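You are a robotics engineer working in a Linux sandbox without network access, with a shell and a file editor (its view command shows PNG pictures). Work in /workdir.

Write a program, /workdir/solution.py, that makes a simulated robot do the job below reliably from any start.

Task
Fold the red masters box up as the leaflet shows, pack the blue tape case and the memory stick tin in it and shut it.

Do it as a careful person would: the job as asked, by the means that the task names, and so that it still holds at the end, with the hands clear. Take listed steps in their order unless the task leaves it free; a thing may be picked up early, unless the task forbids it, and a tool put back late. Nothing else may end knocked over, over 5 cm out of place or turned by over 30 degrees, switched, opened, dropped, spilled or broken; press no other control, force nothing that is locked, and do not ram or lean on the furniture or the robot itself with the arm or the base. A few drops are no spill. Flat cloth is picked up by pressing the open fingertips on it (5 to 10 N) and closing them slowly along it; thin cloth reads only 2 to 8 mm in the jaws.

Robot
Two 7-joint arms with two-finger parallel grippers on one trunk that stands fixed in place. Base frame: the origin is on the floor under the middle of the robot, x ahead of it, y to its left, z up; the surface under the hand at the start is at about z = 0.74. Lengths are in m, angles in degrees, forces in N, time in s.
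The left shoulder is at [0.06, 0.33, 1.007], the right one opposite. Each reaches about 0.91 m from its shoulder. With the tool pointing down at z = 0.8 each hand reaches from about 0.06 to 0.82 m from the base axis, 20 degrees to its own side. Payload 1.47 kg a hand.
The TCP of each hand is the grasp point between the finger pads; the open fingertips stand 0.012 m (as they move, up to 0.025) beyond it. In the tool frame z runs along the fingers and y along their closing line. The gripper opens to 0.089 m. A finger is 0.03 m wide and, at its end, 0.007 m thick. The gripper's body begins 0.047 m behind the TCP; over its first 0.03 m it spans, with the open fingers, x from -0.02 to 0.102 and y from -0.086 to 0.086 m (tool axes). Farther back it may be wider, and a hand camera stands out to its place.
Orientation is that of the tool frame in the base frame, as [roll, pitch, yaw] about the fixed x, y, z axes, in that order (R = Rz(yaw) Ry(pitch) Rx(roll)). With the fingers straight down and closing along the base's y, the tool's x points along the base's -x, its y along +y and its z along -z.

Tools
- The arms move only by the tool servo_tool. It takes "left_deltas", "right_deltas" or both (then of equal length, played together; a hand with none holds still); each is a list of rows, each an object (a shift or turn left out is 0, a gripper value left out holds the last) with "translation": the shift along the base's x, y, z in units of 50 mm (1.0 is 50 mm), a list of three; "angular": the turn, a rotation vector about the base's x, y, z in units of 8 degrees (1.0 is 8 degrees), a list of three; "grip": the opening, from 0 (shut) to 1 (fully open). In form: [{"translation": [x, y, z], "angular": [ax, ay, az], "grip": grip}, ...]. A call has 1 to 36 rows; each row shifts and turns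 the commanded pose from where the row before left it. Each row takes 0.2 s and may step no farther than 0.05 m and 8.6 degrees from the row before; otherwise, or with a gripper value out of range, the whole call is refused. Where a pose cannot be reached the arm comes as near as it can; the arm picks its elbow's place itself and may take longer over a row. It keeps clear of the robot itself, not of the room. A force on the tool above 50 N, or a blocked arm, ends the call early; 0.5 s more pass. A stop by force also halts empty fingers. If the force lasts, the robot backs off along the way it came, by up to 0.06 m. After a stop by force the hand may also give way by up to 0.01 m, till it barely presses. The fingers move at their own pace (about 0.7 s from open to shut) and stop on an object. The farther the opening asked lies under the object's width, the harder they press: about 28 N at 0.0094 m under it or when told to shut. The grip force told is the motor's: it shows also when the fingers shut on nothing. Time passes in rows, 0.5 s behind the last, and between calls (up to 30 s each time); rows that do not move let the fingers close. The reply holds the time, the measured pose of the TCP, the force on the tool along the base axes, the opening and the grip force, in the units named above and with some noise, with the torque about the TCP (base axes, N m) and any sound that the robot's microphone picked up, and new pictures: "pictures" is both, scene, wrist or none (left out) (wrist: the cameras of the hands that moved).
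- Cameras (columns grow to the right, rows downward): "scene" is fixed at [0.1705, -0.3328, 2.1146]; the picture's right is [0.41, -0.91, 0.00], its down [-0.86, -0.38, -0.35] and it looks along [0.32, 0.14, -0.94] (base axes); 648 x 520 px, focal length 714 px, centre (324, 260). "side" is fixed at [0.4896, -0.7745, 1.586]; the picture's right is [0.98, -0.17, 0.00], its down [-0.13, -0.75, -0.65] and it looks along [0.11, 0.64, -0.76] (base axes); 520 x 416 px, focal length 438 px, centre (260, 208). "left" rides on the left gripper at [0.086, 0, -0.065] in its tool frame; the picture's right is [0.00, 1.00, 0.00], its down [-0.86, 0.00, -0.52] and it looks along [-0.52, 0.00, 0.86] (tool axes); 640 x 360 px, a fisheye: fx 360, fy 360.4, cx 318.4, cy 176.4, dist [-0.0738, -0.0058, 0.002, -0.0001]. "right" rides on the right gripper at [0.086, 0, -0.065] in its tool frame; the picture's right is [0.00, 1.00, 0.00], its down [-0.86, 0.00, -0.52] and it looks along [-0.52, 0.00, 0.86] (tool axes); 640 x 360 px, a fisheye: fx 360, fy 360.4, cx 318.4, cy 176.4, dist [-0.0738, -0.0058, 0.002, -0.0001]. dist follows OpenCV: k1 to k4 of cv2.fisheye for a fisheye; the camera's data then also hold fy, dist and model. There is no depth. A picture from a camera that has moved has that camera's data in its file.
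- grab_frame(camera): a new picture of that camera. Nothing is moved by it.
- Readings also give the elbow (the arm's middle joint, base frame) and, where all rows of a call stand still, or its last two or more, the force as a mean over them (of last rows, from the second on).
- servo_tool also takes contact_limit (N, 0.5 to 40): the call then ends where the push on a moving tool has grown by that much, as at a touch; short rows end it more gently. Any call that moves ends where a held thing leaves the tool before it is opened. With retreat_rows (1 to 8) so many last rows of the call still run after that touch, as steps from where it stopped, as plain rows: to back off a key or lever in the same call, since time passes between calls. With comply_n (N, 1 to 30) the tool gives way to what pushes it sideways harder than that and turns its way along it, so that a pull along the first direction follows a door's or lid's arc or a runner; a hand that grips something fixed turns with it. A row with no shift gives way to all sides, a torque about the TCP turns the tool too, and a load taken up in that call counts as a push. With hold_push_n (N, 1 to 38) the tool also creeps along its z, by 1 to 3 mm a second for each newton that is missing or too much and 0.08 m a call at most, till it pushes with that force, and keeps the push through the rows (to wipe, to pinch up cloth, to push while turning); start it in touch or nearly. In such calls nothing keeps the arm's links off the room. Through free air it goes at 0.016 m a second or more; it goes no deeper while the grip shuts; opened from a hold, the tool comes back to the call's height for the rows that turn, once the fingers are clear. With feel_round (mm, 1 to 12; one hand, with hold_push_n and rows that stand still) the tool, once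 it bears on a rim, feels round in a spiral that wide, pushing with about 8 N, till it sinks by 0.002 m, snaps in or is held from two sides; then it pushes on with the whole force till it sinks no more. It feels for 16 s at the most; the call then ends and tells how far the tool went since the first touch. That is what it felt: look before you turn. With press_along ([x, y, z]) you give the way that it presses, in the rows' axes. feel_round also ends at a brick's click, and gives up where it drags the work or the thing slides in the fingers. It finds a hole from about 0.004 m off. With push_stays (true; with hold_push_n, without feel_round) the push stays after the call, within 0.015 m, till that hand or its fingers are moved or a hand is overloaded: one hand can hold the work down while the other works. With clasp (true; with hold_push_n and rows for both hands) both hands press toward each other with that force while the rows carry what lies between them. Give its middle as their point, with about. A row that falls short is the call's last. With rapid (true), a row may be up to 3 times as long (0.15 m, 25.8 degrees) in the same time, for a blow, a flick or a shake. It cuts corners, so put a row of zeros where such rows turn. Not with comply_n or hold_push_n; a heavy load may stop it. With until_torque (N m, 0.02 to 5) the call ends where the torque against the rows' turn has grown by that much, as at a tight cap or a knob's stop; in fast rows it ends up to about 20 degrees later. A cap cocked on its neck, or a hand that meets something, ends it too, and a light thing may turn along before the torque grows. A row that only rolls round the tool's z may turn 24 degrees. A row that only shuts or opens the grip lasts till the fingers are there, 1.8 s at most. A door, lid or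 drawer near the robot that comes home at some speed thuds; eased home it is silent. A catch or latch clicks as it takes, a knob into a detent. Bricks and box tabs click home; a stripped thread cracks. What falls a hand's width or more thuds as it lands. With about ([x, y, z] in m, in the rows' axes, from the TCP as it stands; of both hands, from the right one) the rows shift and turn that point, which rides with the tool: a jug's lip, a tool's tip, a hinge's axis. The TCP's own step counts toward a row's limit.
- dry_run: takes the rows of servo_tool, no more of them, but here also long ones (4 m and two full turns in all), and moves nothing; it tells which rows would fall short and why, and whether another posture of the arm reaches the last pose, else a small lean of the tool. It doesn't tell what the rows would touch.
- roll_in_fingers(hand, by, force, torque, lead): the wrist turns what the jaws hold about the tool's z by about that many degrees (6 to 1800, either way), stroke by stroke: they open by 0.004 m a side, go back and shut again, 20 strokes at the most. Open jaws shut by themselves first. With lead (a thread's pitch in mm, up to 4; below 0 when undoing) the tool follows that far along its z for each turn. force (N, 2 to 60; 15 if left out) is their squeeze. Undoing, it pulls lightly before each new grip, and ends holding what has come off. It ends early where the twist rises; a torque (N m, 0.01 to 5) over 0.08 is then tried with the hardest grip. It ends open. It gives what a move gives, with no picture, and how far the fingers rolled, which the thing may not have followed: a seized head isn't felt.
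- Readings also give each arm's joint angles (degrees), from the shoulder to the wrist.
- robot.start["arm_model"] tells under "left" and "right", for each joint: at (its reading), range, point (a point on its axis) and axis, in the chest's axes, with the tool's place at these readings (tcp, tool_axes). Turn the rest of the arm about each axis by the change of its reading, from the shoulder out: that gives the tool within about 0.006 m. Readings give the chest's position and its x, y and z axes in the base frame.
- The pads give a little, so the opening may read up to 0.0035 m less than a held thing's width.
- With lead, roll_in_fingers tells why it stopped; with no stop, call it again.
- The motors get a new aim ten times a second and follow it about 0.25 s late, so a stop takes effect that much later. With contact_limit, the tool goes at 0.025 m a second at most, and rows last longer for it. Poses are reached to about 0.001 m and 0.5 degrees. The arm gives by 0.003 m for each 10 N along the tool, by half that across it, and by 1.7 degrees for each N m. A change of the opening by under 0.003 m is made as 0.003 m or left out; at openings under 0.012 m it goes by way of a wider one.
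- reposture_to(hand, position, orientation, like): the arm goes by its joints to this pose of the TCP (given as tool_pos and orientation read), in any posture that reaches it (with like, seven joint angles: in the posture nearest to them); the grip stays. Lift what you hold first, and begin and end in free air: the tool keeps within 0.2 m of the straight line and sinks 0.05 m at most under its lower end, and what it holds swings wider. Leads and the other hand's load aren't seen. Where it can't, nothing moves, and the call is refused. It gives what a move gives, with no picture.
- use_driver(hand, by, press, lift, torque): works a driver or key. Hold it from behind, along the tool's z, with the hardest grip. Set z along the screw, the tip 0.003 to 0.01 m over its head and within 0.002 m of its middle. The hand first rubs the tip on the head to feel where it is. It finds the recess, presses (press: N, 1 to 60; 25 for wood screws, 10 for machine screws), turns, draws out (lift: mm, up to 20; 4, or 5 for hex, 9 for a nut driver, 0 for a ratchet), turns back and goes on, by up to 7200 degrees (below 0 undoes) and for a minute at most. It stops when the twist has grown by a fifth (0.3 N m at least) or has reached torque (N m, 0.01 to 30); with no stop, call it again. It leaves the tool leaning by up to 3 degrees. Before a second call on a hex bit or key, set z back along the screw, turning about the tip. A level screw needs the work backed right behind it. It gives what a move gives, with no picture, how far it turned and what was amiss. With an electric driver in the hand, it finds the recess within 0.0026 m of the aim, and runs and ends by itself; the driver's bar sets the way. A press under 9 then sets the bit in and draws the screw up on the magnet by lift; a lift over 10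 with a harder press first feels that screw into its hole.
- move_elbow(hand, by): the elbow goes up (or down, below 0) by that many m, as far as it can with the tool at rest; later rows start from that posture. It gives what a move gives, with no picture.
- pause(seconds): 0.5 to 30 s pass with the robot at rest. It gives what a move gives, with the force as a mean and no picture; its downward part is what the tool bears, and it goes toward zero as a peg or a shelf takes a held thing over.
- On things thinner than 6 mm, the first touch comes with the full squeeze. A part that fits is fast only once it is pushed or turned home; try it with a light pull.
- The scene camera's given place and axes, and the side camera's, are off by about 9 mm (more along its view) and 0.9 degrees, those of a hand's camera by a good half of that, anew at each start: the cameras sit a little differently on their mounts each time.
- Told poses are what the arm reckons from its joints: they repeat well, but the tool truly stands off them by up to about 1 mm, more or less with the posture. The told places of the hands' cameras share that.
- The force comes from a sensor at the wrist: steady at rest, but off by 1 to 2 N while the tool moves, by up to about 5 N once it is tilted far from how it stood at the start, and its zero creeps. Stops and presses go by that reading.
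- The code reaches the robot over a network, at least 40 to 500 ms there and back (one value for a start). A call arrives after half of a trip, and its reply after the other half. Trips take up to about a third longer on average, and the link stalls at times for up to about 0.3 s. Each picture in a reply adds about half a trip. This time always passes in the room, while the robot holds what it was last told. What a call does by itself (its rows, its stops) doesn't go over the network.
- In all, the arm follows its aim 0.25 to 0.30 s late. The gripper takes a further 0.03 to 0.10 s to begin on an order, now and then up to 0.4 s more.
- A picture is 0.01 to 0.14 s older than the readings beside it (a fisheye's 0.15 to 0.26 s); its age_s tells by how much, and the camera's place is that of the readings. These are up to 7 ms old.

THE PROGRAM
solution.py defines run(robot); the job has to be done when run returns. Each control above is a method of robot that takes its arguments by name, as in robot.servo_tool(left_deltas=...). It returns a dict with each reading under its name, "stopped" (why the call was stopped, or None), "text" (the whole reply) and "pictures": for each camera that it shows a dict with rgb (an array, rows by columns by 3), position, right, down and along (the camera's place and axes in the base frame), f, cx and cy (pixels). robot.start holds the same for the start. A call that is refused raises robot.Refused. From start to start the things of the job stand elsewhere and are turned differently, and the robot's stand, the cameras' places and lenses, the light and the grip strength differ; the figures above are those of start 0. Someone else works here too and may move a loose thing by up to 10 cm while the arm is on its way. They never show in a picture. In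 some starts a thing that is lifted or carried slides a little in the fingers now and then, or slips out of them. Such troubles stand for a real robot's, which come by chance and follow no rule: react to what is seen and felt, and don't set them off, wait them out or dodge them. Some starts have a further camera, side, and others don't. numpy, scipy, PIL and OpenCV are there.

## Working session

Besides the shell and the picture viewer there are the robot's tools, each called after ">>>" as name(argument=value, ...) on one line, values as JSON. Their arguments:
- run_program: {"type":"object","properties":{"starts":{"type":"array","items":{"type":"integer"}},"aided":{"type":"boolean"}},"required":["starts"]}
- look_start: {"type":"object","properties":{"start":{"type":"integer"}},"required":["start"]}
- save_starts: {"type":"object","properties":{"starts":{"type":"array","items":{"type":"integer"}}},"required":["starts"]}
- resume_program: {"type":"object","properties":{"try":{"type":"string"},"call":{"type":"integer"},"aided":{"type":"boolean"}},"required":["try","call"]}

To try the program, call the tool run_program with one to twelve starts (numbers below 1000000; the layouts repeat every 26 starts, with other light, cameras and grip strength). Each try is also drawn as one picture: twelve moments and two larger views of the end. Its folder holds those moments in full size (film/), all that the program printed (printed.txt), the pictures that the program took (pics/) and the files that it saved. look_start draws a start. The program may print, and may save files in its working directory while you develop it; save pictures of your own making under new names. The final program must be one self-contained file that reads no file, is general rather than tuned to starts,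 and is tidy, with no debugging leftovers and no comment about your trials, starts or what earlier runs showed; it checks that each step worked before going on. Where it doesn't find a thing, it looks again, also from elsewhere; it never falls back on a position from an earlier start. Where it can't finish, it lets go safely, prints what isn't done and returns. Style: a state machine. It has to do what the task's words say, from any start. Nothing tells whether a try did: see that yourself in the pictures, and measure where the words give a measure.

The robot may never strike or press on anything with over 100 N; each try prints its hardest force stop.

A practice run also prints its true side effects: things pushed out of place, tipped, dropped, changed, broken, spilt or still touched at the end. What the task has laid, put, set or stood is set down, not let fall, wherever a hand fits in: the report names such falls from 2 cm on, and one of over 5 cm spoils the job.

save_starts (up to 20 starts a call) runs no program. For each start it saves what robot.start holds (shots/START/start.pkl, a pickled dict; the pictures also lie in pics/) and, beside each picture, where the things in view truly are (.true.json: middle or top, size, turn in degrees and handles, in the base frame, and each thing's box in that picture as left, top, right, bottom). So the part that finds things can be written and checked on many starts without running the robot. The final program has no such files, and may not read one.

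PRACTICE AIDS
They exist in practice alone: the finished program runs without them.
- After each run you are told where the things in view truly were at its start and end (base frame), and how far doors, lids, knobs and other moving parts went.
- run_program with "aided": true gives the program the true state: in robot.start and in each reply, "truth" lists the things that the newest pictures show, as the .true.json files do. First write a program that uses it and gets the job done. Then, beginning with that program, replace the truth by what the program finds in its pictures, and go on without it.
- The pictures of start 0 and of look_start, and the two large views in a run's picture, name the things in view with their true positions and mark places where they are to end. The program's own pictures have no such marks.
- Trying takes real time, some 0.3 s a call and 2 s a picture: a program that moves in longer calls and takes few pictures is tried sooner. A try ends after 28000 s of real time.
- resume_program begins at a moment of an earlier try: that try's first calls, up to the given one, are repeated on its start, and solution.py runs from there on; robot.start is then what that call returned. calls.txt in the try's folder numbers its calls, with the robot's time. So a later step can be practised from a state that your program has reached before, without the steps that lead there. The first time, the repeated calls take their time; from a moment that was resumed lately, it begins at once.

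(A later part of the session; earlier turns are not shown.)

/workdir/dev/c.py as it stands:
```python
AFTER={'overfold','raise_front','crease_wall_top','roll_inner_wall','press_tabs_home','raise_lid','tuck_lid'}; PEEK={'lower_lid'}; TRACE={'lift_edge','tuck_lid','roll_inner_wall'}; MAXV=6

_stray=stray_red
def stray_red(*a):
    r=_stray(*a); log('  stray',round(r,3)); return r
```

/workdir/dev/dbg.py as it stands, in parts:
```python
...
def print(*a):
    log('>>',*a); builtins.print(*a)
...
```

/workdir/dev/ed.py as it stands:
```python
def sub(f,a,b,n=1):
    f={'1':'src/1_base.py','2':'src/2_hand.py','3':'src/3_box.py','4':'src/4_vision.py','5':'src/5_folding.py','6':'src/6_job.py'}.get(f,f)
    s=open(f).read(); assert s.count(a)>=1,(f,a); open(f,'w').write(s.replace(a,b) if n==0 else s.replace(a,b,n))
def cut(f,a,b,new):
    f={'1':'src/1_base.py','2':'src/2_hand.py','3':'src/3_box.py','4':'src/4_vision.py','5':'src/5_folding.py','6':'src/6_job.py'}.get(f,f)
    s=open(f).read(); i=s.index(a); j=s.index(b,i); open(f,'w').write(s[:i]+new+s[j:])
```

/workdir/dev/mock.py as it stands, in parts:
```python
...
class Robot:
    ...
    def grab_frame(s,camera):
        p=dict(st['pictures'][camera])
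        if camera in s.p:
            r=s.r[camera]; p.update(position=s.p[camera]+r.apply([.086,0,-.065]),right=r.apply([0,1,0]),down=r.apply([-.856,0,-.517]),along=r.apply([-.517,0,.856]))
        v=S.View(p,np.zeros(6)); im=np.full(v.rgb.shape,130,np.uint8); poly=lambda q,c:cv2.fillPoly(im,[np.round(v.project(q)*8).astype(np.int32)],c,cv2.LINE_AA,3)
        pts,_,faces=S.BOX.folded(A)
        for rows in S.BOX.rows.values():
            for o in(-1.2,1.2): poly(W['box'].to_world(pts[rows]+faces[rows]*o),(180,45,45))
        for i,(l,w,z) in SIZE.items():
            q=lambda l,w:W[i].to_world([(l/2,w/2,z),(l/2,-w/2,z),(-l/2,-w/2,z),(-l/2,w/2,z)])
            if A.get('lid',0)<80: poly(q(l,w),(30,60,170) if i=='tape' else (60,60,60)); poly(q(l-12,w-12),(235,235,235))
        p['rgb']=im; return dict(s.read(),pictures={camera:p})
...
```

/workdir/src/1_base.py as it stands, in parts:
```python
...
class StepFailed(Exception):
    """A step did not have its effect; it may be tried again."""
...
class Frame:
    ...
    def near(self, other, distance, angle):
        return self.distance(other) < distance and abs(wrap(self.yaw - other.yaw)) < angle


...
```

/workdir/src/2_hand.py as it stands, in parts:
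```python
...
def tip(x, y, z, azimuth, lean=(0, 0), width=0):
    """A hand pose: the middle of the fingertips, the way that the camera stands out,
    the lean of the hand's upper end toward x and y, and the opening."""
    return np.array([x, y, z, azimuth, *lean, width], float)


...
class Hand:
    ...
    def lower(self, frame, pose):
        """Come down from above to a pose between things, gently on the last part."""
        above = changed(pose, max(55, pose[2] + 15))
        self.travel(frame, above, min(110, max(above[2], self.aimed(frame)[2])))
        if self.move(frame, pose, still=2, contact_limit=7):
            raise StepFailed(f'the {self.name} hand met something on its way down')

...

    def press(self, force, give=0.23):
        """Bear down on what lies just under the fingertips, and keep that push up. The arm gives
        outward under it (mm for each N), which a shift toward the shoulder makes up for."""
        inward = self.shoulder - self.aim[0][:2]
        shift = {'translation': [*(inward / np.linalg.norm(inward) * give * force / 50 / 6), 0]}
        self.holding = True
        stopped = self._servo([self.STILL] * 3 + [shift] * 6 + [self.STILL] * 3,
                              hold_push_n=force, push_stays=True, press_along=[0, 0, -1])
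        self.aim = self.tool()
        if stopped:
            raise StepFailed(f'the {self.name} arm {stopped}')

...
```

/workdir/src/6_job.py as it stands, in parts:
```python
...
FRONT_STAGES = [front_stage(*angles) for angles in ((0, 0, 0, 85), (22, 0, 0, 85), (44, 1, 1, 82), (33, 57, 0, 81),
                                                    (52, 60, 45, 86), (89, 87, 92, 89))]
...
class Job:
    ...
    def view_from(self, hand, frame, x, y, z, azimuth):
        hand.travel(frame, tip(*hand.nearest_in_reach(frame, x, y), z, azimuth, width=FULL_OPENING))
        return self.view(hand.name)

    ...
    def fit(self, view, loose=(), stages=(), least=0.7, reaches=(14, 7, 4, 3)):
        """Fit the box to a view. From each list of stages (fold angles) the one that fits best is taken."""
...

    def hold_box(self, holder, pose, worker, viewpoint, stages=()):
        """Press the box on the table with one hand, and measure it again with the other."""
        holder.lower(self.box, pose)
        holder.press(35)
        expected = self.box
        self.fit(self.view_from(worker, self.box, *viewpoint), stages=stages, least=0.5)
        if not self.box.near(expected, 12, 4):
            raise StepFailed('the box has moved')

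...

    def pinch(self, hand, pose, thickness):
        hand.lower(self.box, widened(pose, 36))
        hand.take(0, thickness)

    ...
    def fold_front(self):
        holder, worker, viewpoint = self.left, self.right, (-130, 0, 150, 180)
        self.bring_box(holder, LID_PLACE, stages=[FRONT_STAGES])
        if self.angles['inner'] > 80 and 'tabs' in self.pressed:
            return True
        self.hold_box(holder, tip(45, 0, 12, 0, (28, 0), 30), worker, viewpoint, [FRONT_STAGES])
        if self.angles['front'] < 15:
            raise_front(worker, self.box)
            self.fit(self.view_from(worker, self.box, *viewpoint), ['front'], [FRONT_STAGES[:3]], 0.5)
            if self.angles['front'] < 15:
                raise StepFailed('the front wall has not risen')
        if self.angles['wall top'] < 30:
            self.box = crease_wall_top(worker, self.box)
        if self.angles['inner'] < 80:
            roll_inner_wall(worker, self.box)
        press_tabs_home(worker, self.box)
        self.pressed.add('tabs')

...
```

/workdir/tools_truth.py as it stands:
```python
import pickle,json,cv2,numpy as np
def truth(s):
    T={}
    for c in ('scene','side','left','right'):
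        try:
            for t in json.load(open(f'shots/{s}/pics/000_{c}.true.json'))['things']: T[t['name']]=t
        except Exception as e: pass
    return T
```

```bash
cd /workdir; sed -i 's/for o in(-1.2,1.2)/for o in(-.2,.2)/' dev/mock.py; ./B; timeout 500 python3 dev/mock.py 12 2>&1 | cut -c170-700 | head -4; ./B dev/dbg.py dev/c.py
```

```text
eft_ears 157; left_ears 182; old_front 192; old_front 244; old_front 260; back_wall 266; back_wall 276; _and_flap 278; _and_flap 345; pack_tape 349; pack_tape 364; pack_tin 370; pack_tin 383; shut_lid 387; shut_lid 405; The box is folded, packed and shut.
```

>>> run_program(starts=[26,27,28,29,30,32,34,37,39,62], aided=true)

```text
start 26: the program ran to its end; ended at 1146 s after 479 calls; force stops 1, the hardest at 50 N; side effects: none; picture: runs/087_start26/film.png
truly, at the start (base frame, m): red masters box middle [0.566, 0.004, 0.741], turned -74.0 degrees; blue tape case middle [0.537, 0.216, 0.748], turned -83.0 degrees; red masters box inside top [0.568, 0.005, 0.743], turned -74.0 degrees; memory stick tin middle [0.52, -0.261, 0.748], turned -95.0 degrees; red masters box right front ear middle [0.509, -0.127, 0.741], turned to 0.0 degrees (shut 90.0, open 0.0); red masters box right side middle [0.597, -0.102, 0.741], turned to 0.0 degrees (shut 90.0, open 0.0); red masters box left front ear middle [0.448, 0.085, 0.741], turned to 0.0 degrees (shut 90.0, open 0.0); red masters box left side middle [0.536, 0.111, 0.741], turned to 0.0 degrees (shut 90.0, open 0.0); red masters box inner wall middle [0.436, -0.033, 0.741], turned to 0.0 degrees (shut 90.0, open 0.0); red masters box wall top middle [0.457, -0.027, 0.741], turned to 0.0 degrees (shut 90.0, open 0.0); red masters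 box front wall middle [0.479, -0.021, 0.741], turned to -0.0 degrees (shut 90.0, open 0.0); red masters box right back ear middle [0.683, -0.077, 0.741], turned to 0.0 degrees (shut 90.0, open 0.0); red masters box left back ear middle [0.622, 0.135, 0.741], turned to 0.0 degrees (shut 90.0, open 0.0); red masters box back wall middle [0.653, 0.029, 0.741], turned to 0.0 degrees (shut 90.0, open 0.0); red masters box left lid wing middle [0.71, 0.151, 0.741], turned to 0.0 degrees (shut 90.0, open 0.0); red masters box right lid wing middle [0.766, -0.044, 0.741], turned to 0.0 degrees (shut 90.0, open 0.0)
truly, at the end (base frame, m): red masters box middle [0.515, -0.022, 0.741], turned 2.0 degrees; blue tape case middle [0.48, -0.012, 0.751], turned -87.0 degrees; red masters box inside top [0.515, -0.02, 0.743], turned 2.0 degrees; memory stick tin middle [0.555, -0.012, 0.751], turned -87.0 degrees; red masters box left front ear middle [0.449, -0.093, 0.761], turned to 89.5 degrees (shut 90.0, open 0.0)
truly, parts that move: red masters box right front ear turns from 90 (shut) to 0 (open) degrees: 0 at the start, -31.8 to 146.7 on the way, 89.5 at the end; red masters box right side turns from 90 (shut) to 0 (open) degrees: 0 at the start, 0 to 147.3 on the way, 89.5 at the end; red masters box left front ear turns from 90 (shut) to 0 (open) degrees: 0 at the start, -28.1 to 137.4 on the way, 89.5 at the end; red masters box left side turns from 90 (shut) to 0 (open) degrees: 0 at the start, 0 to 146.6 on the way, 89.5 at the end; red masters box inner wall turns from 90 (shut) to 0 (open) degrees: 0 at the start, -0.2 to 109 on the way, 90.4 at the end; red masters box wall top turns from 90 (shut) to 0 (open) degrees: 0 at the start, 0 to 100.3 on the way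, 88.6 at the end; red masters box front wall turns from 90 (shut) to 0 (open) degrees: -0 at the start, -0 to 90.7 on the way, 89.2 at the end; red masters box right back ear turns from 90 (shut) to 0 (open) degrees: 0 at the start, -31.7 to 143.2 on the way, 89.3 at the end
fold_first_side: the left arm stopped in row 5 (right hand): the force on the tool passed its limit at 50 N (the readings are from after the stop); the commanded pose is now the measured one
The box is folded, packed and shut.

start 27: the program ran to its end; ended at 1136 s after 473 calls; force stops 1, the hardest at 50 N; side effects: none; picture: runs/087_start27/film.png
truly, at the start (base frame, m): red masters box middle [0.535, -0.055, 0.741], turned -92.0 degrees; blue tape case middle [0.467, 0.139, 0.748], turned -84.0 degrees; red masters box inside top [0.536, -0.055, 0.743], turned -92.0 degrees; memory stick tin middle [0.502, -0.325, 0.748], turned -86.0 degrees; red masters box left front ear middle [0.447, 0.059, 0.741], turned to 0.0 degrees (shut 90.0, open 0.0); red masters box left side middle [0.539, 0.056, 0.741], turned to 0.0 degrees (shut 90.0, open 0.0); red masters box front wall middle [0.444, -0.051, 0.741], turned to -0.0 degrees (shut 90.0, open 0.0); red masters box wall top middle [0.421, -0.05, 0.741], turned to 0.0 degrees (shut 90.0, open 0.0); red masters box right front ear middle [0.439, -0.161, 0.741], turned to 0.0 degrees (shut 90.0, open 0.0); red masters box inner wall middle [0.4, -0.049, 0.741], turned to 0.0 degrees (shut 90.0, open 0.0); red masters box right side middle [0.53, -0.165, 0.741], turned to 0.0 degrees (shut 90.0, open 0.0); red masters box left back ear middle [0.629, 0.052, 0.741], turned to 0.0 degrees (shut 90.0, open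 0.0); red masters box right back ear middle [0.62, -0.168, 0.741], turned to 0.0 degrees (shut 90.0, open 0.0); red masters box back wall middle [0.625, -0.058, 0.741], turned to 0.0 degrees (shut 90.0, open 0.0); red masters box left lid wing middle [0.717, 0.04, 0.741], turned to 0.0 degrees (shut 90.0, open 0.0); red masters box right lid wing middle [0.709, -0.162, 0.741], turned to 0.0 degrees (shut 90.0, open 0.0)
truly, at the end (base frame, m): red masters box middle [0.517, -0.021, 0.741], turned 1.0 degrees; blue tape case middle [0.484, -0.017, 0.751], turned -88.0 degrees; red masters box inside top [0.517, -0.019, 0.743], turned 1.0 degrees; memory stick tin middle [0.558, -0.01, 0.751], turned -88.0 degrees; red masters box left front ear middle [0.45, -0.09, 0.761], turned to 89.5 degrees (shut 90.0, open 0.0)
truly, parts that move: red masters box left front ear turns from 90 (shut) to 0 (open) degrees: 0 at the start, -33.3 to 137.7 on the way, 89.5 at the end; red masters box left side turns from 90 (shut) to 0 (open) degrees: 0 at the start, 0 to 147.6 on the way, 89.1 at the end; red masters box front wall turns from 90 (shut) to 0 (open) degrees: -0 at the start, -0 to 90.7 on the way, 89.2 at the end; red masters box wall top turns from 90 (shut) to 0 (open) degrees: 0 at the start, 0 to 99.3 on the way, 88.7 at the end; red masters box right front ear turns from 90 (shut) to 0 (open) degrees: 0 at the start, -22.3 to 147.4 on the way, 89.5 at the end; red masters box inner wall turns from 90 (shut) to 0 (open) degrees: 0 at the start, -1.8 to 108.1 on the way, 90.3 at the end; red masters box right side turns from 90 (shut) to 0 (open) degrees: 0 at the start, 0 to 143.8 on the way, 89.1 at the end; red masters box left back ear turns from 90 (shut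) to 0 (open) degrees: 0 at the start, -33.3 to 143.2 on the way, 89.2 at the end
fold_right_side: the right arm stopped in row 5 (left hand): the force on the tool passed its limit at 50 N (the readings are from after the stop); the commanded pose is now the measured one
The box is folded, packed and shut.

start 28: the program ran to its end; ended at 1213 s after 451 calls; force stops 0; side effects: none; picture: runs/087_start28/film.png
truly, at the start (base frame, m): red masters box middle [0.554, -0.094, 0.741], turned -73.0 degrees; blue tape case middle [0.511, 0.087, 0.748], turned 180.0 degrees; red masters box inside top [0.555, -0.094, 0.743], turned -73.0 degrees; memory stick tin middle [0.479, -0.353, 0.748], turned -87.0 degrees; red masters box right front ear middle [0.497, -0.226, 0.741], turned to 0.0 degrees (shut 90.0, open 0.0); red masters box right side middle [0.585, -0.2, 0.741], turned to 0.0 degrees (shut 90.0, open 0.0); red masters box left front ear middle [0.434, -0.014, 0.741], turned to 0.0 degrees (shut 90.0, open 0.0); red masters box inner wall middle [0.424, -0.133, 0.741], turned to 0.0 degrees (shut 90.0, open 0.0); red masters box wall top middle [0.445, -0.126, 0.741], turned to 0.0 degrees (shut 90.0, open 0.0); red masters box front wall middle [0.466, -0.12, 0.741], turned to -0.0 degrees (shut 90.0, open 0.0); red masters box left side middle [0.522, 0.012, 0.741], turned to 0.0 degrees (shut 90.0, open 0.0); box leaflet middle [0.796, -0.421, 0.873], turned -89.0 degrees; red masters box right back ear middle [0.671, -0.174, 0.741], turned to 0.0 degrees (shut 90.0, open 0.0); red masters box left back ear middle [0.608, 0.037, 0.741], turned to 0.0 degrees (shut 90.0, open 0.0); red masters box back wall middle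 [0.641, -0.068, 0.741], turned to 0.0 degrees (shut 90.0, open 0.0); red masters box right lid wing middle [0.754, -0.14, 0.741], turned to 0.0 degrees (shut 90.0, open 0.0)
truly, at the end (base frame, m): red masters box middle [0.519, -0.023, 0.741], turned 0.0 degrees; blue tape case middle [0.481, -0.012, 0.751], turned -90.0 degrees; red masters box inside top [0.519, -0.021, 0.743], turned 0.0 degrees; memory stick tin middle [0.557, -0.015, 0.751], turned -90.0 degrees; red masters box left front ear middle [0.451, -0.091, 0.761], turned to 89.5 degrees (shut 90.0, open 0.0)
truly, parts that move: red masters box right front ear turns from 90 (shut) to 0 (open) degrees: 0 at the start, -27.9 to 141.8 on the way, 89.5 at the end; red masters box right side turns from 90 (shut) to 0 (open) degrees: 0 at the start, 0 to 146.3 on the way, 89.3 at the end; red masters box left front ear turns from 90 (shut) to 0 (open) degrees: 0 at the start, -26.2 to 141.1 on the way, 89.5 at the end; red masters box inner wall turns from 90 (shut) to 0 (open) degrees: 0 at the start, 0 to 107.8 on the way, 87.9 at the end; red masters box wall top turns from 90 (shut) to 0 (open) degrees: 0 at the start, 0 to 98.6 on the way, 91.1 at the end; red masters box front wall turns from 90 (shut) to 0 (open) degrees: -0 at the start, -0 to 90.7 on the way, 89.2 at the end; red masters box left side turns from 90 (shut) to 0 (open) degrees: 0 at the start, 0 to 145.2 on the way, 89.3 at the end; red masters box right back ear turns from 90 (shut) to 0 (open) degrees: 0 at the start, -27.9 to 147.1 on the way, 89.2 at the end
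The box is folded, packed and shut.

start 29: the program ran to its end; ended at 1135 s after 460 calls; force stops 0; side effects: none; picture: runs/087_start29/film.png
truly, at the start (base frame, m): red masters box middle [0.501, -0.103, 0.741], turned -117.0 degrees; blue tape case middle [0.468, 0.13, 0.748], turned -83.0 degrees; red masters box inside top [0.503, -0.104, 0.743], turned -117.0 degrees; memory stick tin middle [0.518, -0.34, 0.748], turned -97.0 degrees; red masters box left front ear middle [0.47, 0.037, 0.741], turned to 0.0 degrees (shut 90.0, open 0.0); red masters box right side middle [0.45, -0.201, 0.741], turned to 0.0 degrees (shut 90.0, open 0.0); red masters box right front ear middle [0.369, -0.159, 0.741], turned to 0.0 degrees (shut 90.0, open 0.0); red masters box left side middle [0.552, -0.004, 0.741], turned to 0.0 degrees (shut 90.0, open 0.0); red masters box right back ear middle [0.531, -0.242, 0.741], turned to 0.0 degrees (shut 90.0, open 0.0); red masters box inner wall middle [0.381, -0.041, 0.741], turned to 0.0 degrees (shut 90.0, open 0.0); red masters box wall top middle [0.4, -0.051, 0.741], turned to 0.0 degrees (shut 90.0, open 0.0); red masters box front wall middle [0.42, -0.061, 0.741], turned to -0.0 degrees (shut 90.0, open 0.0); red masters box back wall middle [0.582, -0.144, 0.741], turned to -0.0 degrees (shut 90.0, open 0.0); red masters box right lid wing middle [0.614, -0.274, 0.741], turned to 0.0 degrees (shut 90.0, open 0.0); red masters box left back ear middle [0.632, -0.046, 0.741], turned to 0.0 degrees (shut 90.0, open 0.0); red masters box lid middle [0.658, -0.183, 0.741], turned to 0.0 degrees (shut 90.0, open 0.0)
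truly, at the end (base frame, m): red masters box middle [0.521, -0.023, 0.741], turned -1.0 degrees; blue tape case middle [0.485, -0.012, 0.751], turned -91.0 degrees; red masters box inside top [0.521, -0.022, 0.743], turned -1.0 degrees; memory stick tin middle [0.562, -0.016, 0.751], turned -91.0 degrees; red masters box left front ear middle [0.452, -0.091, 0.761], turned to 89.5 degrees (shut 90.0, open 0.0)
truly, parts that move: red masters box left front ear turns from 90 (shut) to 0 (open) degrees: 0 at the start, -27.9 to 141.6 on the way, 89.5 at the end; red masters box right side turns from 90 (shut) to 0 (open) degrees: 0 at the start, 0 to 146.2 on the way, 89.5 at the end; red masters box right front ear turns from 90 (shut) to 0 (open) degrees: 0 at the start, -27.9 to 142.4 on the way, 89.5 at the end; red masters box left side turns from 90 (shut) to 0 (open) degrees: 0 at the start, 0 to 146.2 on the way, 89.5 at the end; red masters box right back ear turns from 90 (shut) to 0 (open) degrees: 0 at the start, -27.9 to 141.6 on the way, 89.2 at the end; red masters box inner wall turns from 90 (shut) to 0 (open) degrees: 0 at the start, -1.2 to 108.4 on the way, 90.3 at the end; red masters box wall top turns from 90 (shut) to 0 (open) degrees: 0 at the start, 0 to 100.8 on the way, 88.6 at the end; red masters box front wall turns from 90 (shut) to 0 (open) degrees: -0 at the start, -0 to 90.7 on the way, 89.2 at the end
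pack_tape: the left hand does not hold its load
The box is folded, packed and shut.

start 30: the program ran to its end; ended at 1040 s after 449 calls; force stops 0; side effects: none; picture: runs/087_start30/film.png
truly, at the start (base frame, m): red masters box middle [0.55, -0.074, 0.741], turned -75.0 degrees; blue tape case middle [0.532, 0.156, 0.748], turned -87.0 degrees; red masters box inside top [0.552, -0.074, 0.743], turned -75.0 degrees; memory stick tin middle [0.567, -0.385, 0.748], turned -85.0 degrees; red masters box right front ear middle [0.491, -0.205, 0.741], turned to 0.0 degrees (shut 90.0, open 0.0); red masters box left front ear middle [0.433, 0.008, 0.741], turned to 0.0 degrees (shut 90.0, open 0.0); red masters box left side middle [0.521, 0.033, 0.741], turned to 0.0 degrees (shut 90.0, open 0.0); red masters box right side middle [0.579, -0.181, 0.741], turned to 0.0 degrees (shut 90.0, open 0.0); red masters box left back ear middle [0.608, 0.056, 0.741], turned to 0.0 degrees (shut 90.0, open 0.0); red masters box front wall middle [0.463, -0.098, 0.741], turned to -0.0 degrees (shut 90.0, open 0.0); red masters box inner wall middle [0.42, -0.11, 0.741], turned to -0.0 degrees (shut 90.0, open 0.0); red masters box wall top middle [0.441, -0.104, 0.741], turned to -0.0 degrees (shut 90.0, open 0.0); red masters box right back ear middle [0.666, -0.157, 0.741], turned to 0.0 degrees (shut 90.0, open 0.0); red masters box back wall middle [0.638, -0.051, 0.741], turned to 0.0 degrees (shut 90.0, open 0.0); red masters box left lid wing middle [0.696, 0.07, 0.741], turned to 0.0 degrees (shut 90.0, open 0.0); red masters box lid middle [0.72, -0.028, 0.741], turned to 0.0 degrees (shut 90.0, open 0.0)
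truly, at the end (base frame, m): red masters box middle [0.518, -0.026, 0.741], turned -1.0 degrees; blue tape case middle [0.481, -0.015, 0.751], turned -92.0 degrees; red masters box inside top [0.518, -0.024, 0.743], turned -1.0 degrees; memory stick tin middle [0.557, -0.018, 0.751], turned -91.0 degrees; red masters box left front ear middle [0.449, -0.093, 0.761], turned to 89.5 degrees (shut 90.0, open 0.0)
truly, parts that move: red masters box right front ear turns from 90 (shut) to 0 (open) degrees: 0 at the start, -27.9 to 142.1 on the way, 89.5 at the end; red masters box left front ear turns from 90 (shut) to 0 (open) degrees: 0 at the start, -27 to 144.4 on the way, 89.5 at the end; red masters box left side turns from 90 (shut) to 0 (open) degrees: 0 at the start, 0 to 145.5 on the way, 89.4 at the end; red masters box right side turns from 90 (shut) to 0 (open) degrees: 0 at the start, 0 to 146.4 on the way, 89.4 at the end; red masters box left back ear turns from 90 (shut) to 0 (open) degrees: 0 at the start, -26.9 to 145.5 on the way, 89.3 at the end; red masters box front wall turns from 90 (shut) to 0 (open) degrees: -0 at the start, -0 to 90.6 on the way, 89.2 at the end; red masters box inner wall turns from 90 (shut) to 0 (open) degrees: -0 at the start, -0.5 to 108.5 on the way, 89.7 at the end; red masters box wall top turns from 90 (shut) to 0 (open) degrees: -0 at the start, -0 to 100 on the way, 89.2 at the end
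The box is folded, packed and shut.

start 32: the program ran to its end; ended at 1093 s after 474 calls; force stops 0; side effects: none; picture: runs/087_start32/film.png
truly, at the start (base frame, m): red masters box middle [0.517, 0.015, 0.741], turned -77.0 degrees; blue tape case middle [0.441, 0.193, 0.748], turned 11.0 degrees; red masters box inside top [0.519, 0.015, 0.743], turned -77.0 degrees; memory stick tin middle [0.487, -0.265, 0.748], turned -93.0 degrees; red masters box right side middle [0.541, -0.093, 0.741], turned to 0.0 degrees (shut 90.0, open 0.0); red masters box right back ear middle [0.629, -0.073, 0.741], turned to 0.0 degrees (shut 90.0, open 0.0); red masters box right front ear middle [0.452, -0.113, 0.741], turned to 0.0 degrees (shut 90.0, open 0.0); red masters box right lid wing middle [0.714, -0.045, 0.741], turned to 0.0 degrees (shut 90.0, open 0.0); red masters box back wall middle [0.606, 0.035, 0.741], turned to 0.0 degrees (shut 90.0, open 0.0); box leaflet middle [0.816, -0.422, 0.873], turned -92.0 degrees; red masters box front wall middle [0.429, -0.005, 0.741], turned to -0.0 degrees (shut 90.0, open 0.0); red masters box wall top middle [0.407, -0.01, 0.741], turned to 0.0 degrees (shut 90.0, open 0.0); red masters box left front ear middle [0.404, 0.103, 0.741], turned to 0.0 degrees (shut 90.0, open 0.0); red masters box left side middle [0.493, 0.123, 0.741], turned to 0.0 degrees (shut 90.0, open 0.0); red masters box inner wall middle [0.385, -0.014, 0.741], turned to 0.0 degrees (shut 90.0, open 0.0); red masters box lid middle [0.689, 0.054, 0.741], turned to 0.0 degrees (shut 90.0, open 0.0)
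truly, at the end (base frame, m): red masters box middle [0.516, -0.027, 0.741], turned -1.0 degrees; blue tape case middle [0.48, -0.021, 0.751], turned 89.0 degrees; red masters box inside top [0.517, -0.025, 0.743], turned -1.0 degrees; memory stick tin middle [0.558, -0.02, 0.751], turned -91.0 degrees; red masters box left front ear middle [0.447, -0.095, 0.761], turned to 89.5 degrees (shut 90.0, open 0.0)
truly, parts that move: red masters box right side turns from 90 (shut) to 0 (open) degrees: 0 at the start, 0 to 144.9 on the way, 89.5 at the end; red masters box right back ear turns from 90 (shut) to 0 (open) degrees: 0 at the start, -25 to 148.5 on the way, 89.3 at the end; red masters box right front ear turns from 90 (shut) to 0 (open) degrees: 0 at the start, -25 to 144.5 on the way, 89.5 at the end; red masters box right lid wing turns from 90 (shut) to 0 (open) degrees: 0 at the start, 0 to 159.5 on the way, 93.5 at the end; red masters box back wall turns from 90 (shut) to 0 (open) degrees: 0 at the start, -0.3 to 90.7 on the way, 87.3 at the end; red masters box front wall turns from 90 (shut) to 0 (open) degrees: -0 at the start, -0 to 90.7 on the way, 89.2 at the end; red masters box wall top turns from 90 (shut) to 0 (open) degrees: 0 at the start, 0 to 98.7 on the way, 89.2 at the end; red masters box left front ear turns from 90 (shut) to 0 (open) degrees: 0 at the start, -29.4 to 146 on the way, 89.5 at the end
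clear_tape_away: the left hand does not hold its load
The box is folded, packed and shut.

start 34: the program ran to its end; ended at 1103 s after 457 calls; force stops 0; side effects: none; picture: runs/087_start34/film.png
truly, at the start (base frame, m): red masters box middle [0.547, -0.001, 0.741], turned -67.0 degrees; blue tape case middle [0.464, 0.195, 0.748], turned -87.0 degrees; red masters box inside top [0.548, -0.001, 0.743], turned -67.0 degrees; memory stick tin middle [0.538, -0.25, 0.748], turned -96.0 degrees; red masters box left side middle [0.503, 0.1, 0.741], turned to 0.0 degrees (shut 90.0, open 0.0); red masters box left front ear middle [0.419, 0.064, 0.741], turned to 0.0 degrees (shut 90.0, open 0.0); red masters box left back ear middle [0.585, 0.136, 0.741], turned to 0.0 degrees (shut 90.0, open 0.0); red masters box front wall middle [0.463, -0.037, 0.741], turned to -0.0 degrees (shut 90.0, open 0.0); red masters box wall top middle [0.443, -0.046, 0.741], turned to 0.0 degrees (shut 90.0, open 0.0); red masters box inner wall middle [0.423, -0.055, 0.741], turned to 0.0 degrees (shut 90.0, open 0.0); red masters box back wall middle [0.63, 0.035, 0.741], turned to 0.0 degrees (shut 90.0, open 0.0); red masters box right front ear middle [0.506, -0.139, 0.741], turned to 0.0 degrees (shut 90.0, open 0.0); red masters box left lid wing middle [0.671, 0.163, 0.741], turned to 0.0 degrees (shut 90.0, open 0.0); red masters box lid middle [0.708, 0.069, 0.741], turned to 0.0 degrees (shut 90.0, open 0.0); red masters box right side middle [0.591, -0.103, 0.741], turned to 0.0 degrees (shut 90.0, open 0.0); red masters box right back ear middle [0.673, -0.067, 0.741], turned to 0.0 degrees (shut 90.0, open 0.0)
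truly, at the end (base frame, m): red masters box middle [0.52, -0.025, 0.741], turned 0.0 degrees; blue tape case middle [0.486, -0.018, 0.751], turned -90.0 degrees; red masters box inside top [0.52, -0.023, 0.743], turned 0.0 degrees; memory stick tin middle [0.562, -0.017, 0.751], turned -90.0 degrees; red masters box left front ear middle [0.451, -0.093, 0.761], turned to 89.5 degrees (shut 90.0, open 0.0)
truly, parts that move: red masters box left side turns from 90 (shut) to 0 (open) degrees: 0 at the start, 0 to 145.6 on the way, 89.3 at the end; red masters box left front ear turns from 90 (shut) to 0 (open) degrees: 0 at the start, -27 to 142.5 on the way, 89.5 at the end; red masters box left back ear turns from 90 (shut) to 0 (open) degrees: 0 at the start, -27 to 146 on the way, 89.2 at the end; red masters box front wall turns from 90 (shut) to 0 (open) degrees: -0 at the start, -0 to 90.6 on the way, 89.2 at the end; red masters box wall top turns from 90 (shut) to 0 (open) degrees: 0 at the start, 0 to 99 on the way, 88.7 at the end; red masters box inner wall turns from 90 (shut) to 0 (open) degrees: 0 at the start, -0.4 to 108.2 on the way, 90.2 at the end; red masters box back wall turns from 90 (shut) to 0 (open) degrees: 0 at the start, -0.2 to 90.7 on the way, 86.7 at the end; red masters box right front ear turns from 90 (shut) to 0 (open) degrees: 0 at the start, -28 to 144.6 on the way, 89.5 at the end
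The box is folded, packed and shut.

start 37: the program ran to its end; ended at 1091 s after 462 calls; force stops 0; side effects: none; picture: runs/087_start37/film.png
truly, at the start (base frame, m): red masters box middle [0.513, 0.043, 0.741], turned -83.0 degrees; blue tape case middle [0.49, 0.216, 0.748], turned -89.0 degrees; red masters box inside top [0.515, 0.043, 0.743], turned -83.0 degrees; memory stick tin middle [0.422, -0.181, 0.748], turned 2.0 degrees; red masters box left front ear middle [0.409, 0.142, 0.741], turned to 0.0 degrees (shut 90.0, open 0.0); red masters box left side middle [0.5, 0.153, 0.741], turned to 0.0 degrees (shut 90.0, open 0.0); red masters box right front ear middle [0.435, -0.077, 0.741], turned to 0.0 degrees (shut 90.0, open 0.0); red masters box front wall middle [0.423, 0.032, 0.741], turned to -0.0 degrees (shut 90.0, open 0.0); red masters box wall top middle [0.401, 0.03, 0.741], turned to 0.0 degrees (shut 90.0, open 0.0); red masters box inner wall middle [0.379, 0.027, 0.741], turned to 0.0 degrees (shut 90.0, open 0.0); red masters box left back ear middle [0.59, 0.163, 0.741], turned to 0.0 degrees (shut 90.0, open 0.0); red masters box right side middle [0.526, -0.067, 0.741], turned to 0.0 degrees (shut 90.0, open 0.0); red masters box back wall middle [0.604, 0.054, 0.741], turned to 0.0 degrees (shut 90.0, open 0.0); red masters box right back ear middle [0.616, -0.056, 0.741], turned to 0.0 degrees (shut 90.0, open 0.0); red masters box left lid wing middle [0.679, 0.164, 0.741], turned to 0.0 degrees (shut 90.0, open 0.0); red masters box lid middle [0.688, 0.064, 0.741], turned to 0.0 degrees (shut 90.0, open 0.0)
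truly, at the end (base frame, m): red masters box middle [0.519, -0.024, 0.741], turned 0.0 degrees; blue tape case middle [0.482, -0.02, 0.751], turned -89.0 degrees; red masters box inside top [0.519, -0.022, 0.743], turned 0.0 degrees; memory stick tin middle [0.558, -0.016, 0.751], turned -90.0 degrees; red masters box left front ear middle [0.45, -0.092, 0.761], turned to 89.4 degrees (shut 90.0, open 0.0)
truly, parts that move: red masters box left front ear turns from 90 (shut) to 0 (open) degrees: 0 at the start, -27.9 to 139.1 on the way, 89.4 at the end; red masters box left side turns from 90 (shut) to 0 (open) degrees: 0 at the start, 0 to 146.2 on the way, 88.9 at the end; red masters box right front ear turns from 90 (shut) to 0 (open) degrees: 0 at the start, -27.9 to 149.5 on the way, 89.5 at the end; red masters box front wall turns from 90 (shut) to 0 (open) degrees: -0 at the start, -0 to 90.6 on the way, 89.2 at the end; red masters box wall top turns from 90 (shut) to 0 (open) degrees: 0 at the start, 0 to 100.4 on the way, 89.1 at the end; red masters box inner wall turns from 90 (shut) to 0 (open) degrees: 0 at the start, -0.7 to 107.9 on the way, 89.9 at the end; red masters box left back ear turns from 90 (shut) to 0 (open) degrees: 0 at the start, -27.9 to 143.8 on the way, 89.2 at the end; red masters box right side turns from 90 (shut) to 0 (open) degrees: 0 at the start, 0 to 145.9 on the way, 88.9 at the end
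The box is folded, packed and shut.

start 39: the program ran to its end; ended at 1058 s after 458 calls; force stops 0; side effects: none; picture: runs/087_start39/film.png
truly, at the start (base frame, m): red masters box middle [0.518, 0.163, 0.741], turned -70.0 degrees; blue tape case middle [0.427, 0.361, 0.748], turned -92.0 degrees; red masters box inside top [0.519, 0.164, 0.743], turned -70.0 degrees; memory stick tin middle [0.498, -0.091, 0.748], turned -7.0 degrees; red masters box right front ear middle [0.47, 0.028, 0.741], turned to 0.0 degrees (shut 90.0, open 0.0); red masters box right side middle [0.556, 0.06, 0.741], turned to 0.0 degrees (shut 90.0, open 0.0); red masters box wall top middle [0.412, 0.125, 0.741], turned to 0.0 degrees (shut 90.0, open 0.0); red masters box inner wall middle [0.391, 0.117, 0.741], turned to 0.0 degrees (shut 90.0, open 0.0); red masters box front wall middle [0.433, 0.132, 0.741], turned to -0.0 degrees (shut 90.0, open 0.0); red masters box left front ear middle [0.394, 0.236, 0.741], turned to 0.0 degrees (shut 90.0, open 0.0); red masters box right back ear middle [0.64, 0.091, 0.741], turned to 0.0 degrees (shut 90.0, open 0.0); red masters box left side middle [0.48, 0.267, 0.741], turned to 0.0 degrees (shut 90.0, open 0.0); red masters box back wall middle [0.603, 0.195, 0.741], turned to 0.0 degrees (shut 90.0, open 0.0); red masters box left back ear middle [0.564, 0.298, 0.741], turned to 0.0 degrees (shut 90.0, open 0.0); red masters box right lid wing middle [0.72, 0.13, 0.741], turned to 0.0 degrees (shut 90.0, open 0.0); red masters box lid middle [0.683, 0.224, 0.741], turned to 0.0 degrees (shut 90.0, open 0.0)
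truly, at the end (base frame, m): red masters box middle [0.521, -0.024, 0.741], turned 1.0 degrees; blue tape case middle [0.486, -0.013, 0.751], turned -88.0 degrees; red masters box inside top [0.521, -0.022, 0.743], turned 1.0 degrees; memory stick tin middle [0.561, -0.014, 0.751], turned -88.0 degrees; red masters box left front ear middle [0.454, -0.093, 0.761], turned to 89.4 degrees (shut 90.0, open 0.0)
truly, parts that move: red masters box right front ear turns from 90 (shut) to 0 (open) degrees: 0 at the start, -27.9 to 143.3 on the way, 89.5 at the end; red masters box right side turns from 90 (shut) to 0 (open) degrees: 0 at the start, 0 to 146.2 on the way, 88.9 at the end; red masters box wall top turns from 90 (shut) to 0 (open) degrees: 0 at the start, 0 to 100.2 on the way, 87.6 at the end; red masters box inner wall turns from 90 (shut) to 0 (open) degrees: 0 at the start, 0 to 108.3 on the way, 91.3 at the end; red masters box front wall turns from 90 (shut) to 0 (open) degrees: -0 at the start, -0 to 90.7 on the way, 89.2 at the end; red masters box left front ear turns from 90 (shut) to 0 (open) degrees: 0 at the start, -26.5 to 138 on the way, 89.4 at the end; red masters box right back ear turns from 90 (shut) to 0 (open) degrees: 0 at the start, -27.9 to 143.2 on the way, 89.3 at the end; red masters box left side turns from 90 (shut) to 0 (open) degrees: 0 at the start, 0 to 145.4 on the way, 88.9 at the end
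The box is folded, packed and shut.

start 62: the program ran to its end; ended at 1098 s after 470 calls; force stops 0; side effects: none; picture: runs/087_start62/film.png
truly, at the start (base frame, m): red masters box middle [0.633, -0.098, 0.741], turned 114.0 degrees; blue tape case middle [0.489, 0.121, 0.748], turned -85.0 degrees; red masters box inside top [0.631, -0.098, 0.743], turned 114.0 degrees; memory stick tin middle [0.541, -0.359, 0.748], turned -83.0 degrees; red masters box left lid wing middle [0.512, -0.264, 0.741], turned to 0.0 degrees (shut 90.0, open 0.0); red masters box lid flap middle [0.399, -0.204, 0.741], turned to 0.0 degrees (shut 90.0, open 0.0); red masters box lid middle [0.472, -0.171, 0.741], turned to 0.0 degrees (shut 90.0, open 0.0); red masters box left back ear middle [0.597, -0.235, 0.741], turned to 0.0 degrees (shut 90.0, open 0.0); red masters box back wall middle [0.55, -0.135, 0.741], turned to 0.0 degrees (shut 90.0, open 0.0); red masters box right lid wing middle [0.428, -0.08, 0.741], turned to 0.0 degrees (shut 90.0, open 0.0); red masters box right back ear middle [0.505, -0.035, 0.741], turned to 0.0 degrees (shut 90.0, open 0.0); red masters box left side middle [0.679, -0.198, 0.741], turned to 0.0 degrees (shut 90.0, open 0.0); red masters box right side middle [0.587, 0.003, 0.741], turned to 0.0 degrees (shut 90.0, open 0.0); red masters box right front ear middle [0.671, 0.041, 0.741], turned to 0.0 degrees (shut 90.0, open 0.0); red masters box left front ear middle [0.762, -0.16, 0.741], turned to 0.0 degrees (shut 90.0, open 0.0)
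truly, at the end (base frame, m): red masters box middle [0.519, -0.022, 0.741], turned -1.0 degrees; red masters box inside top [0.519, -0.02, 0.743], turned -1.0 degrees; memory stick tin middle [0.558, -0.014, 0.751], turned -91.0 degrees; red masters box left front ear middle [0.45, -0.089, 0.761], turned to 89.5 degrees (shut 90.0, open 0.0)
truly, parts that move: red masters box left lid wing turns from 90 (shut) to 0 (open) degrees: 0 at the start, 0 to 155.8 on the way, 89.9 at the end; red masters box lid flap turns from 90 (shut) to 0 (open) degrees: 0 at the start, 0 to 125.2 on the way, 85.1 at the end; red masters box lid turns from 90 (shut) to 0 (open) degrees: 0 at the start, -0.3 to 94.1 on the way, 94.1 at the end; red masters box left back ear turns from 90 (shut) to 0 (open) degrees: 0 at the start, -27.9 to 145.5 on the way, 89.3 at the end; red masters box back wall turns from 90 (shut) to 0 (open) degrees: 0 at the start, -0.2 to 90.7 on the way, 86.7 at the end; red masters box right lid wing turns from 90 (shut) to 0 (open) degrees: 0 at the start, 0 to 159.5 on the way, 93.5 at the end; red masters box right back ear turns from 90 (shut) to 0 (open) degrees: 0 at the start, -24.4 to 150.2 on the way, 89.2 at the end; red masters box left side turns from 90 (shut) to 0 (open) degrees: 0 at the start, 0 to 146.3 on the way, 89.1 at the end
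pack_tin: the right hand does not hold its load
The box is folded, packed and shut.
```

```bash
cd /workdir; ./S 087 'STOP|Trace|Error|END|[2-9]\] call|  ! .*(reach|clear|thud)' 110 | grep -v "STOP" | sed 's/LS=.*FW/FW/' | paste -s | sed 's/== 087_/\n/g'; for s in 26 27; do n=$(grep -o "STOP [0-9]*" runs/087_start$s/log.txt | cut -d' ' -f2); grep -B4 "STOP" runs/087_start$s/log.txt | cut -c1-120;  awk -v n=$n '$1>=n-9 && $1<=n && ($1<=n-8 || $1>=n-3)' runs/087_start$s/trace.txt | sed 's/ J\[\[.*//' | cut -c1-170; done; sed -n '/\[pack_tape\]/,/\[shut_lid\]/p' runs/087_start62/log.txt | cut -c1-110; sed -n '/\[pack_tape\]/,/\[pack_tin\]/p' runs/087_start29/log.txt | cut -c1-110
```

```text
start26	[fold_first_side2] call 107 t=260	END FW=89 WT=89 IW=90 BW=87 LID=95 LW=90 RW=94 FL=84	
start27	[fold_right_side2] call 151 t=377	END FW=89 WT=89 IW=90 BW=87 LID=94 LW=91 RW=93 FL=85	
start28	END FW=89 WT=91 IW=88 BW=87 LID=95 LW=93 RW=94 FL=85	
start29	[pack_tape2] call 396 t=997	END FW=89 WT=89 IW=90 BW=87 LID=95 LW=90 RW=94 FL=84	
start30	END FW=89 WT=89 IW=90 BW=87 LID=95 LW=91 RW=94 FL=84	
start32	[clear_tape_away2] call 46 t=107	END FW=89 WT=89 IW=90 BW=87 LID=95 LW=91 RW=94 FL=84	
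start34	END FW=89 WT=89 IW=90 BW=87 LID=94 LW=90 RW=94 FL=85	
start37	END FW=89 WT=89 IW=90 BW=87 LID=93 LW=90 RW=95 FL=86	
start39	END FW=89 WT=88 IW=91 BW=87 LID=93 LW=89 RW=92 FL=86	
start62	[pack_tin2] call 425 t=1006	END FW=89 WT=89 IW=90 BW=87 LID=94 LW=90 RW=94 FL=85
     lift_e 65 aim [  0.  112.7   1.1] at [  2.  113.8   2.9] w40.7 F [-0.3  3.8  6.2]  
     lift_e 66 aim [  0.  108.7   1.6] at [  1.8 109.4   3.2] w40.7 F [0.3 2.6 4. ]  
     lift_e 67 aim [  0.  104.7   1.2] at [  1.7 108.5   3.2] w42.1 F [-2.3  8.9  6.7]  
     lift_e 68 aim [  0.  100.7   1.9] at [  1.8 107.8   2.7] w42.8 F [-2.3 13.6  7.7]  
   STOP 69 stopped in row 5 (right hand): the force on the tool passed its limit at 50 N (the readings are from after th
60 150 servo L hold_box/view_from L[557.2 137.  182.2] F[ 0.6 -0.1 -0.1] w88.9 R[579.9 -40.7  27.7] F[-5.1 -0.3 35. ] w54.0
66 163 servo L fold_panel/lift_edge L[535.3 111.5  26.9] F[-0.5  2.6  4. ] w40.7 R[580.1 -40.7  27.7] F[-4.7 -0.4 34.5] w54.0
67 164 servo L fold_panel/lift_edge L[535.6 110.4  26.7] F[-4.8  7.8  6.7] w42.1 R[580.1 -40.7  27.7] F[-4.5 -0.4 34.2] w54.0
68 166 servo L fold_panel/lift_edge L[536.  109.6  26.2] F[-6.2 12.3  7.7] w42.8 R[580.1 -40.8  27.7] F[-4.3 -0.5 34.1] w54.0
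69 167 servo L fold_panel/lift_edge L[536.6 108.   27.9] F[-5.3 12.2 -0.2] w40.0 R[582.6 -42.8  29.3] F[-5.9 -3.1 39.1] w50.0
     lift_e 108 aim [   0.  -100.7    1. ] at [   2.2 -106.3    3.1] w41.2 F [-2.7 -8.   6.5]  
     lift_e 109 aim [  0.  -96.7   1.7] at [   2.8 -105.5    2.7] w41.6 F [ -3.7 -11.5   6.1]  
     lift_e 110 aim [  0.  -93.3   2.2] at [   3.4 -104.5    2.7] w42.0 F [ -1.9 -14.1   4.6]  
     lift_e 111 aim [  0.  -91.2   8.6] at [   3.7 -103.5    6.2] w42.0 F [ -0.5 -13.8  -0.6]  RS=5
   STOP 112 stopped in row 5 (left hand): the force on the tool passed its limit at 50 N (the readings are from after th
103 270 servo R lift_edge/lower L[499.5 184.9  27. ] F[-5.2 -3.4 34.9] w54.8 R[503.6  13.9  29.8] F[-0.4  0.  -0.1] w39.6
104 271 servo R fold_panel/lift_edge L[499.5 184.9  27. ] F[-5.1 -3.3 34.9] w54.8 R[503.3  14.3  26.7] F[-2. -0.  4.] w39.6
109 279 servo R fold_panel/lift_edge L[499.6 185.1  27. ] F[-4.8 -2.8 34.5] w54.8 R[505.4  30.8  26.3] F[ -3.5 -11.5   6.1] w41.6
110 281 servo R fold_panel/lift_edge L[500.2 185.9  27. ] F[-4.6 -1.6 34.5] w54.8 R[506.   31.9  26.3] F[ -1.8 -14.1   4.6] w42.0
111 282 servo R fold_panel/lift_edge L[500.5 186.6  26.8] F[-4.6 -0.4 34.6] w54.8 R[506.3  32.9  29.8] F[ -0.3 -13.8  -0.6] w42.0
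112 284 servo R fold_panel/lift_edge L[502.4 189.4  28.6] F[-5.2  2.2 36.2] w50.8 R[506.7  36.5  35.5] F[ -0.1 -14.6  -0.9] w39.6
[pack_tape] call 379 t=910
  fit measure 381 err [0.3 0.7] 0.1 98 BW~19 | 
  item tape case 385 519,439,1 true [521. 439.   8.] 180 tilt 0
[pack_tape1] call 394 t=946
  fit measure 398 err [0.3 0.9] 0.2 96 BW~19 | 
  item tape case 400 481,-11,88 true [482. -13.  11.] -92 tilt 0
[pack_tin] call 400 t=957
  fit measure 402 err [0.3 1. ] 0.2 96 BW~19 | 
  item tin 404 540,-359,97 true [ 541. -359.    8.] -83 tilt 0
>> pack_tin: the right hand does not hold its load
[pack_tin1] call 412 t=979
  fit measure 414 err [-0.3  0.9] 0.2 96 BW~19 | 
  item tin 416 507,-275,94 true [ 507. -275.    8.] -86 tilt 0
[pack_tin2] call 425 t=1006
  fit measure 427 err [0.2 1.1] 0.1 96 BW~19 | 
  item tin 429 556,-14,89 true [558. -16.  11.] -91 tilt 0
[shut_lid] call 429 t=1010
[pack_tape] call 367 t=926
  fit measure 369 err [ 1.3 -0.6] 0.3 97 BW~18 | 
  item tape case 373 520,440,0 true [521. 440.   8.] -180 tilt 0
>> pack_tape: the left hand does not hold its load
[pack_tape1] call 381 t=959
  fit measure 383 err [ 1.1 -0.6] 0.3 97 BW~18 | 
  item tape case 387 475,505,11 true [475. 506.   8.] -169 tilt 0
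[pack_tape2] call 396 t=997
  fit measure 400 err [ 1.1 -0.5] 0.3 97 BW~18 | 
  item tape case 402 484,-10,90 true [483. -13.  11.] -91 tilt 0
[pack_tin] call 402 t=1008
```

```bash
cd /workdir; cat > dev/hf.py <<'EOF'
import sys,re,glob,numpy as np
np.set_printoptions(precision=1,suppress=True)
P=re.compile(r'([LR])\[([^\]]*)\] F\[([^\]]*)\] w([\d.]+)')
for d in sorted(sum([glob.glob(f'runs/{r}_*') for r in sys.argv[1:]],[])):
    L=open(d+'/trace.txt').readlines(); o=[]
    for i,l in enumerate(L):
        if 'lift_edge/lower' in l and 'lift_edge/lower' not in L[i+1]:
            H={m[0]:(np.array(m[1].split(),float),np.array(m[2].split(),float)) for m in P.findall(l)}
            w=l.split()[3]; h='L' if w=='R' else 'R'
            if abs(H[h][0][0]-510)<30 and abs(H[h][0][1]-120)<25 and H[h][0][2]<27 and len(o)>=2: continue
            j=i+1
            while 'lift_edge' in L[j]: j+=1
            E={m[0]:np.array(m[1].split(),float) for m in P.findall(L[j-1])}
            u=H[h][0][:2]-H[w][0][:2]; u/=np.linalg.norm(u); n=np.array([u[1],-u[0]]); n*=np.sign(n[0])
            o.append(f"{h} {-H[h][1][:2]@u:.1f},{-H[h][1][:2]@n:.1f} mv{np.linalg.norm(E[h][:2]-H[h][0][:2]):.1f}")
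    print(d[5:].replace('start',''),*o[:2],sep=' | ',end=' ## ')
EOF
python3 dev/hf.py 084 087
```

```text
084_10 | R 2.3,6.2 mv4.0 | R 2.0,5.8 mv3.7 ## 084_12 | R 0.4,5.0 mv1.7 | L 1.8,4.6 mv2.6 ## 084_19 | R 1.3,5.2 mv3.3 | L 0.7,3.5 mv2.0 ## 084_20 | R -3.1,3.2 mv0.8 | L 1.1,2.6 mv2.7 ## 084_21 | R -0.4,5.3 mv1.3 | L 2.0,4.2 mv1.6 ## 084_22 | R -1.5,5.5 mv1.6 | L 0.8,4.2 mv1.7 ## 084_23 | R 0.8,4.2 mv2.3 | L 2.2,4.5 mv2.3 ## 084_24 | R -1.8,4.5 mv1.4 | L 0.2,4.4 mv1.5 ## 084_25 | R -1.0,4.8 mv1.1 | L 1.8,4.0 mv3.2 ## 087_26 | R 1.0,4.8 mv3.3 | R 1.8,4.1 mv3.3 ## 087_27 | R 0.5,4.8 mv2.6 | L 3.3,5.3 mv5.4 ## 087_28 | R 1.9,5.2 mv3.3 | L 1.9,4.9 mv2.6 ## 087_29 | R 1.2,4.0 mv2.0 | L 2.0,4.0 mv2.8 ## 087_30 | R 0.5,5.4 mv2.3 | L 3.0,3.6 mv2.8 ## 087_32 | R -0.1,6.4 mv1.5 | L 0.8,3.9 mv2.1 ## 087_34 | R 0.6,6.4 mv3.0 | L 1.7,4.7 mv2.6 ## 087_37 | R -0.3,5.3 mv2.2 | L 1.4,4.6 mv2.3 ## 087_39 | R 2.6,2.6 mv3.2 | L 1.1,3.2 mv2.2 ## 087_62 | R 1.9,6.1 mv4.3 | R -2.1,4.9 mv0.9 ## 
```

```bash
cd /workdir; python3 - <<'EOF'
import sys; sys.path.insert(0,'dev')
from ed import *
cut('2',"    def press(self","        self.holding = True",'''    def press(self, force, give=0.23, brace=(0, 0, 0)):
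        """Bear down on what lies just under the fingertips, and keep that push up. The arm gives outward
        under it (mm for each N), which a shift toward the shoulder makes up for. brace is a further shift,
        against a push that is to come."""
        inward = np.array([*(self.shoulder - self.aim[0][:2]), 0])
        shift = {'translation': list((inward / np.linalg.norm(inward) * give * force + brace) / 50 / 6)}
''')
cut('6',"    def hold_box(self","    def pinch",'''    def check_held_box(self, worker, viewpoint, stages=()):
        """Measure the box again, now that the other hand presses it on the table."""
        expected = self.box
        self.fit(self.view_from(worker, self.box, *viewpoint), stages=stages, least=0.5)
        if not self.box.near(expected, 12, 4):
            raise StepFailed('the box has moved')

    def hold_for_side(self, worker, side):
        holder = self.hands[-worker.side]
        holder.lower(self.box, tip(0, -40 * side, 11, -90 * side, (0, -16 * side), 50))
        holder.press(35, give=0.33, brace=self.box.turn.apply([0, 6.5 * side, 0]))
        self.check_held_box(worker, (30, 130 * side, 170, 90 * side))

''')
sub('6',"""        self.hold_box(holder, tip(45, 0, 12, 0, (28, 0), 30), worker, viewpoint, [FRONT_STAGES])
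""","""        holder.lower(self.box, tip(45, 0, 12, 0, (28, 0), 30))
        holder.press(35)
        self.check_held_box(worker, viewpoint, [FRONT_STAGES])
""")
EOF
echo "STOP_AFTER='fold_left_ears'" > dev/c2.py; ./B dev/dbg.py dev/c.py dev/c2.py
```

```text
(no output)
```

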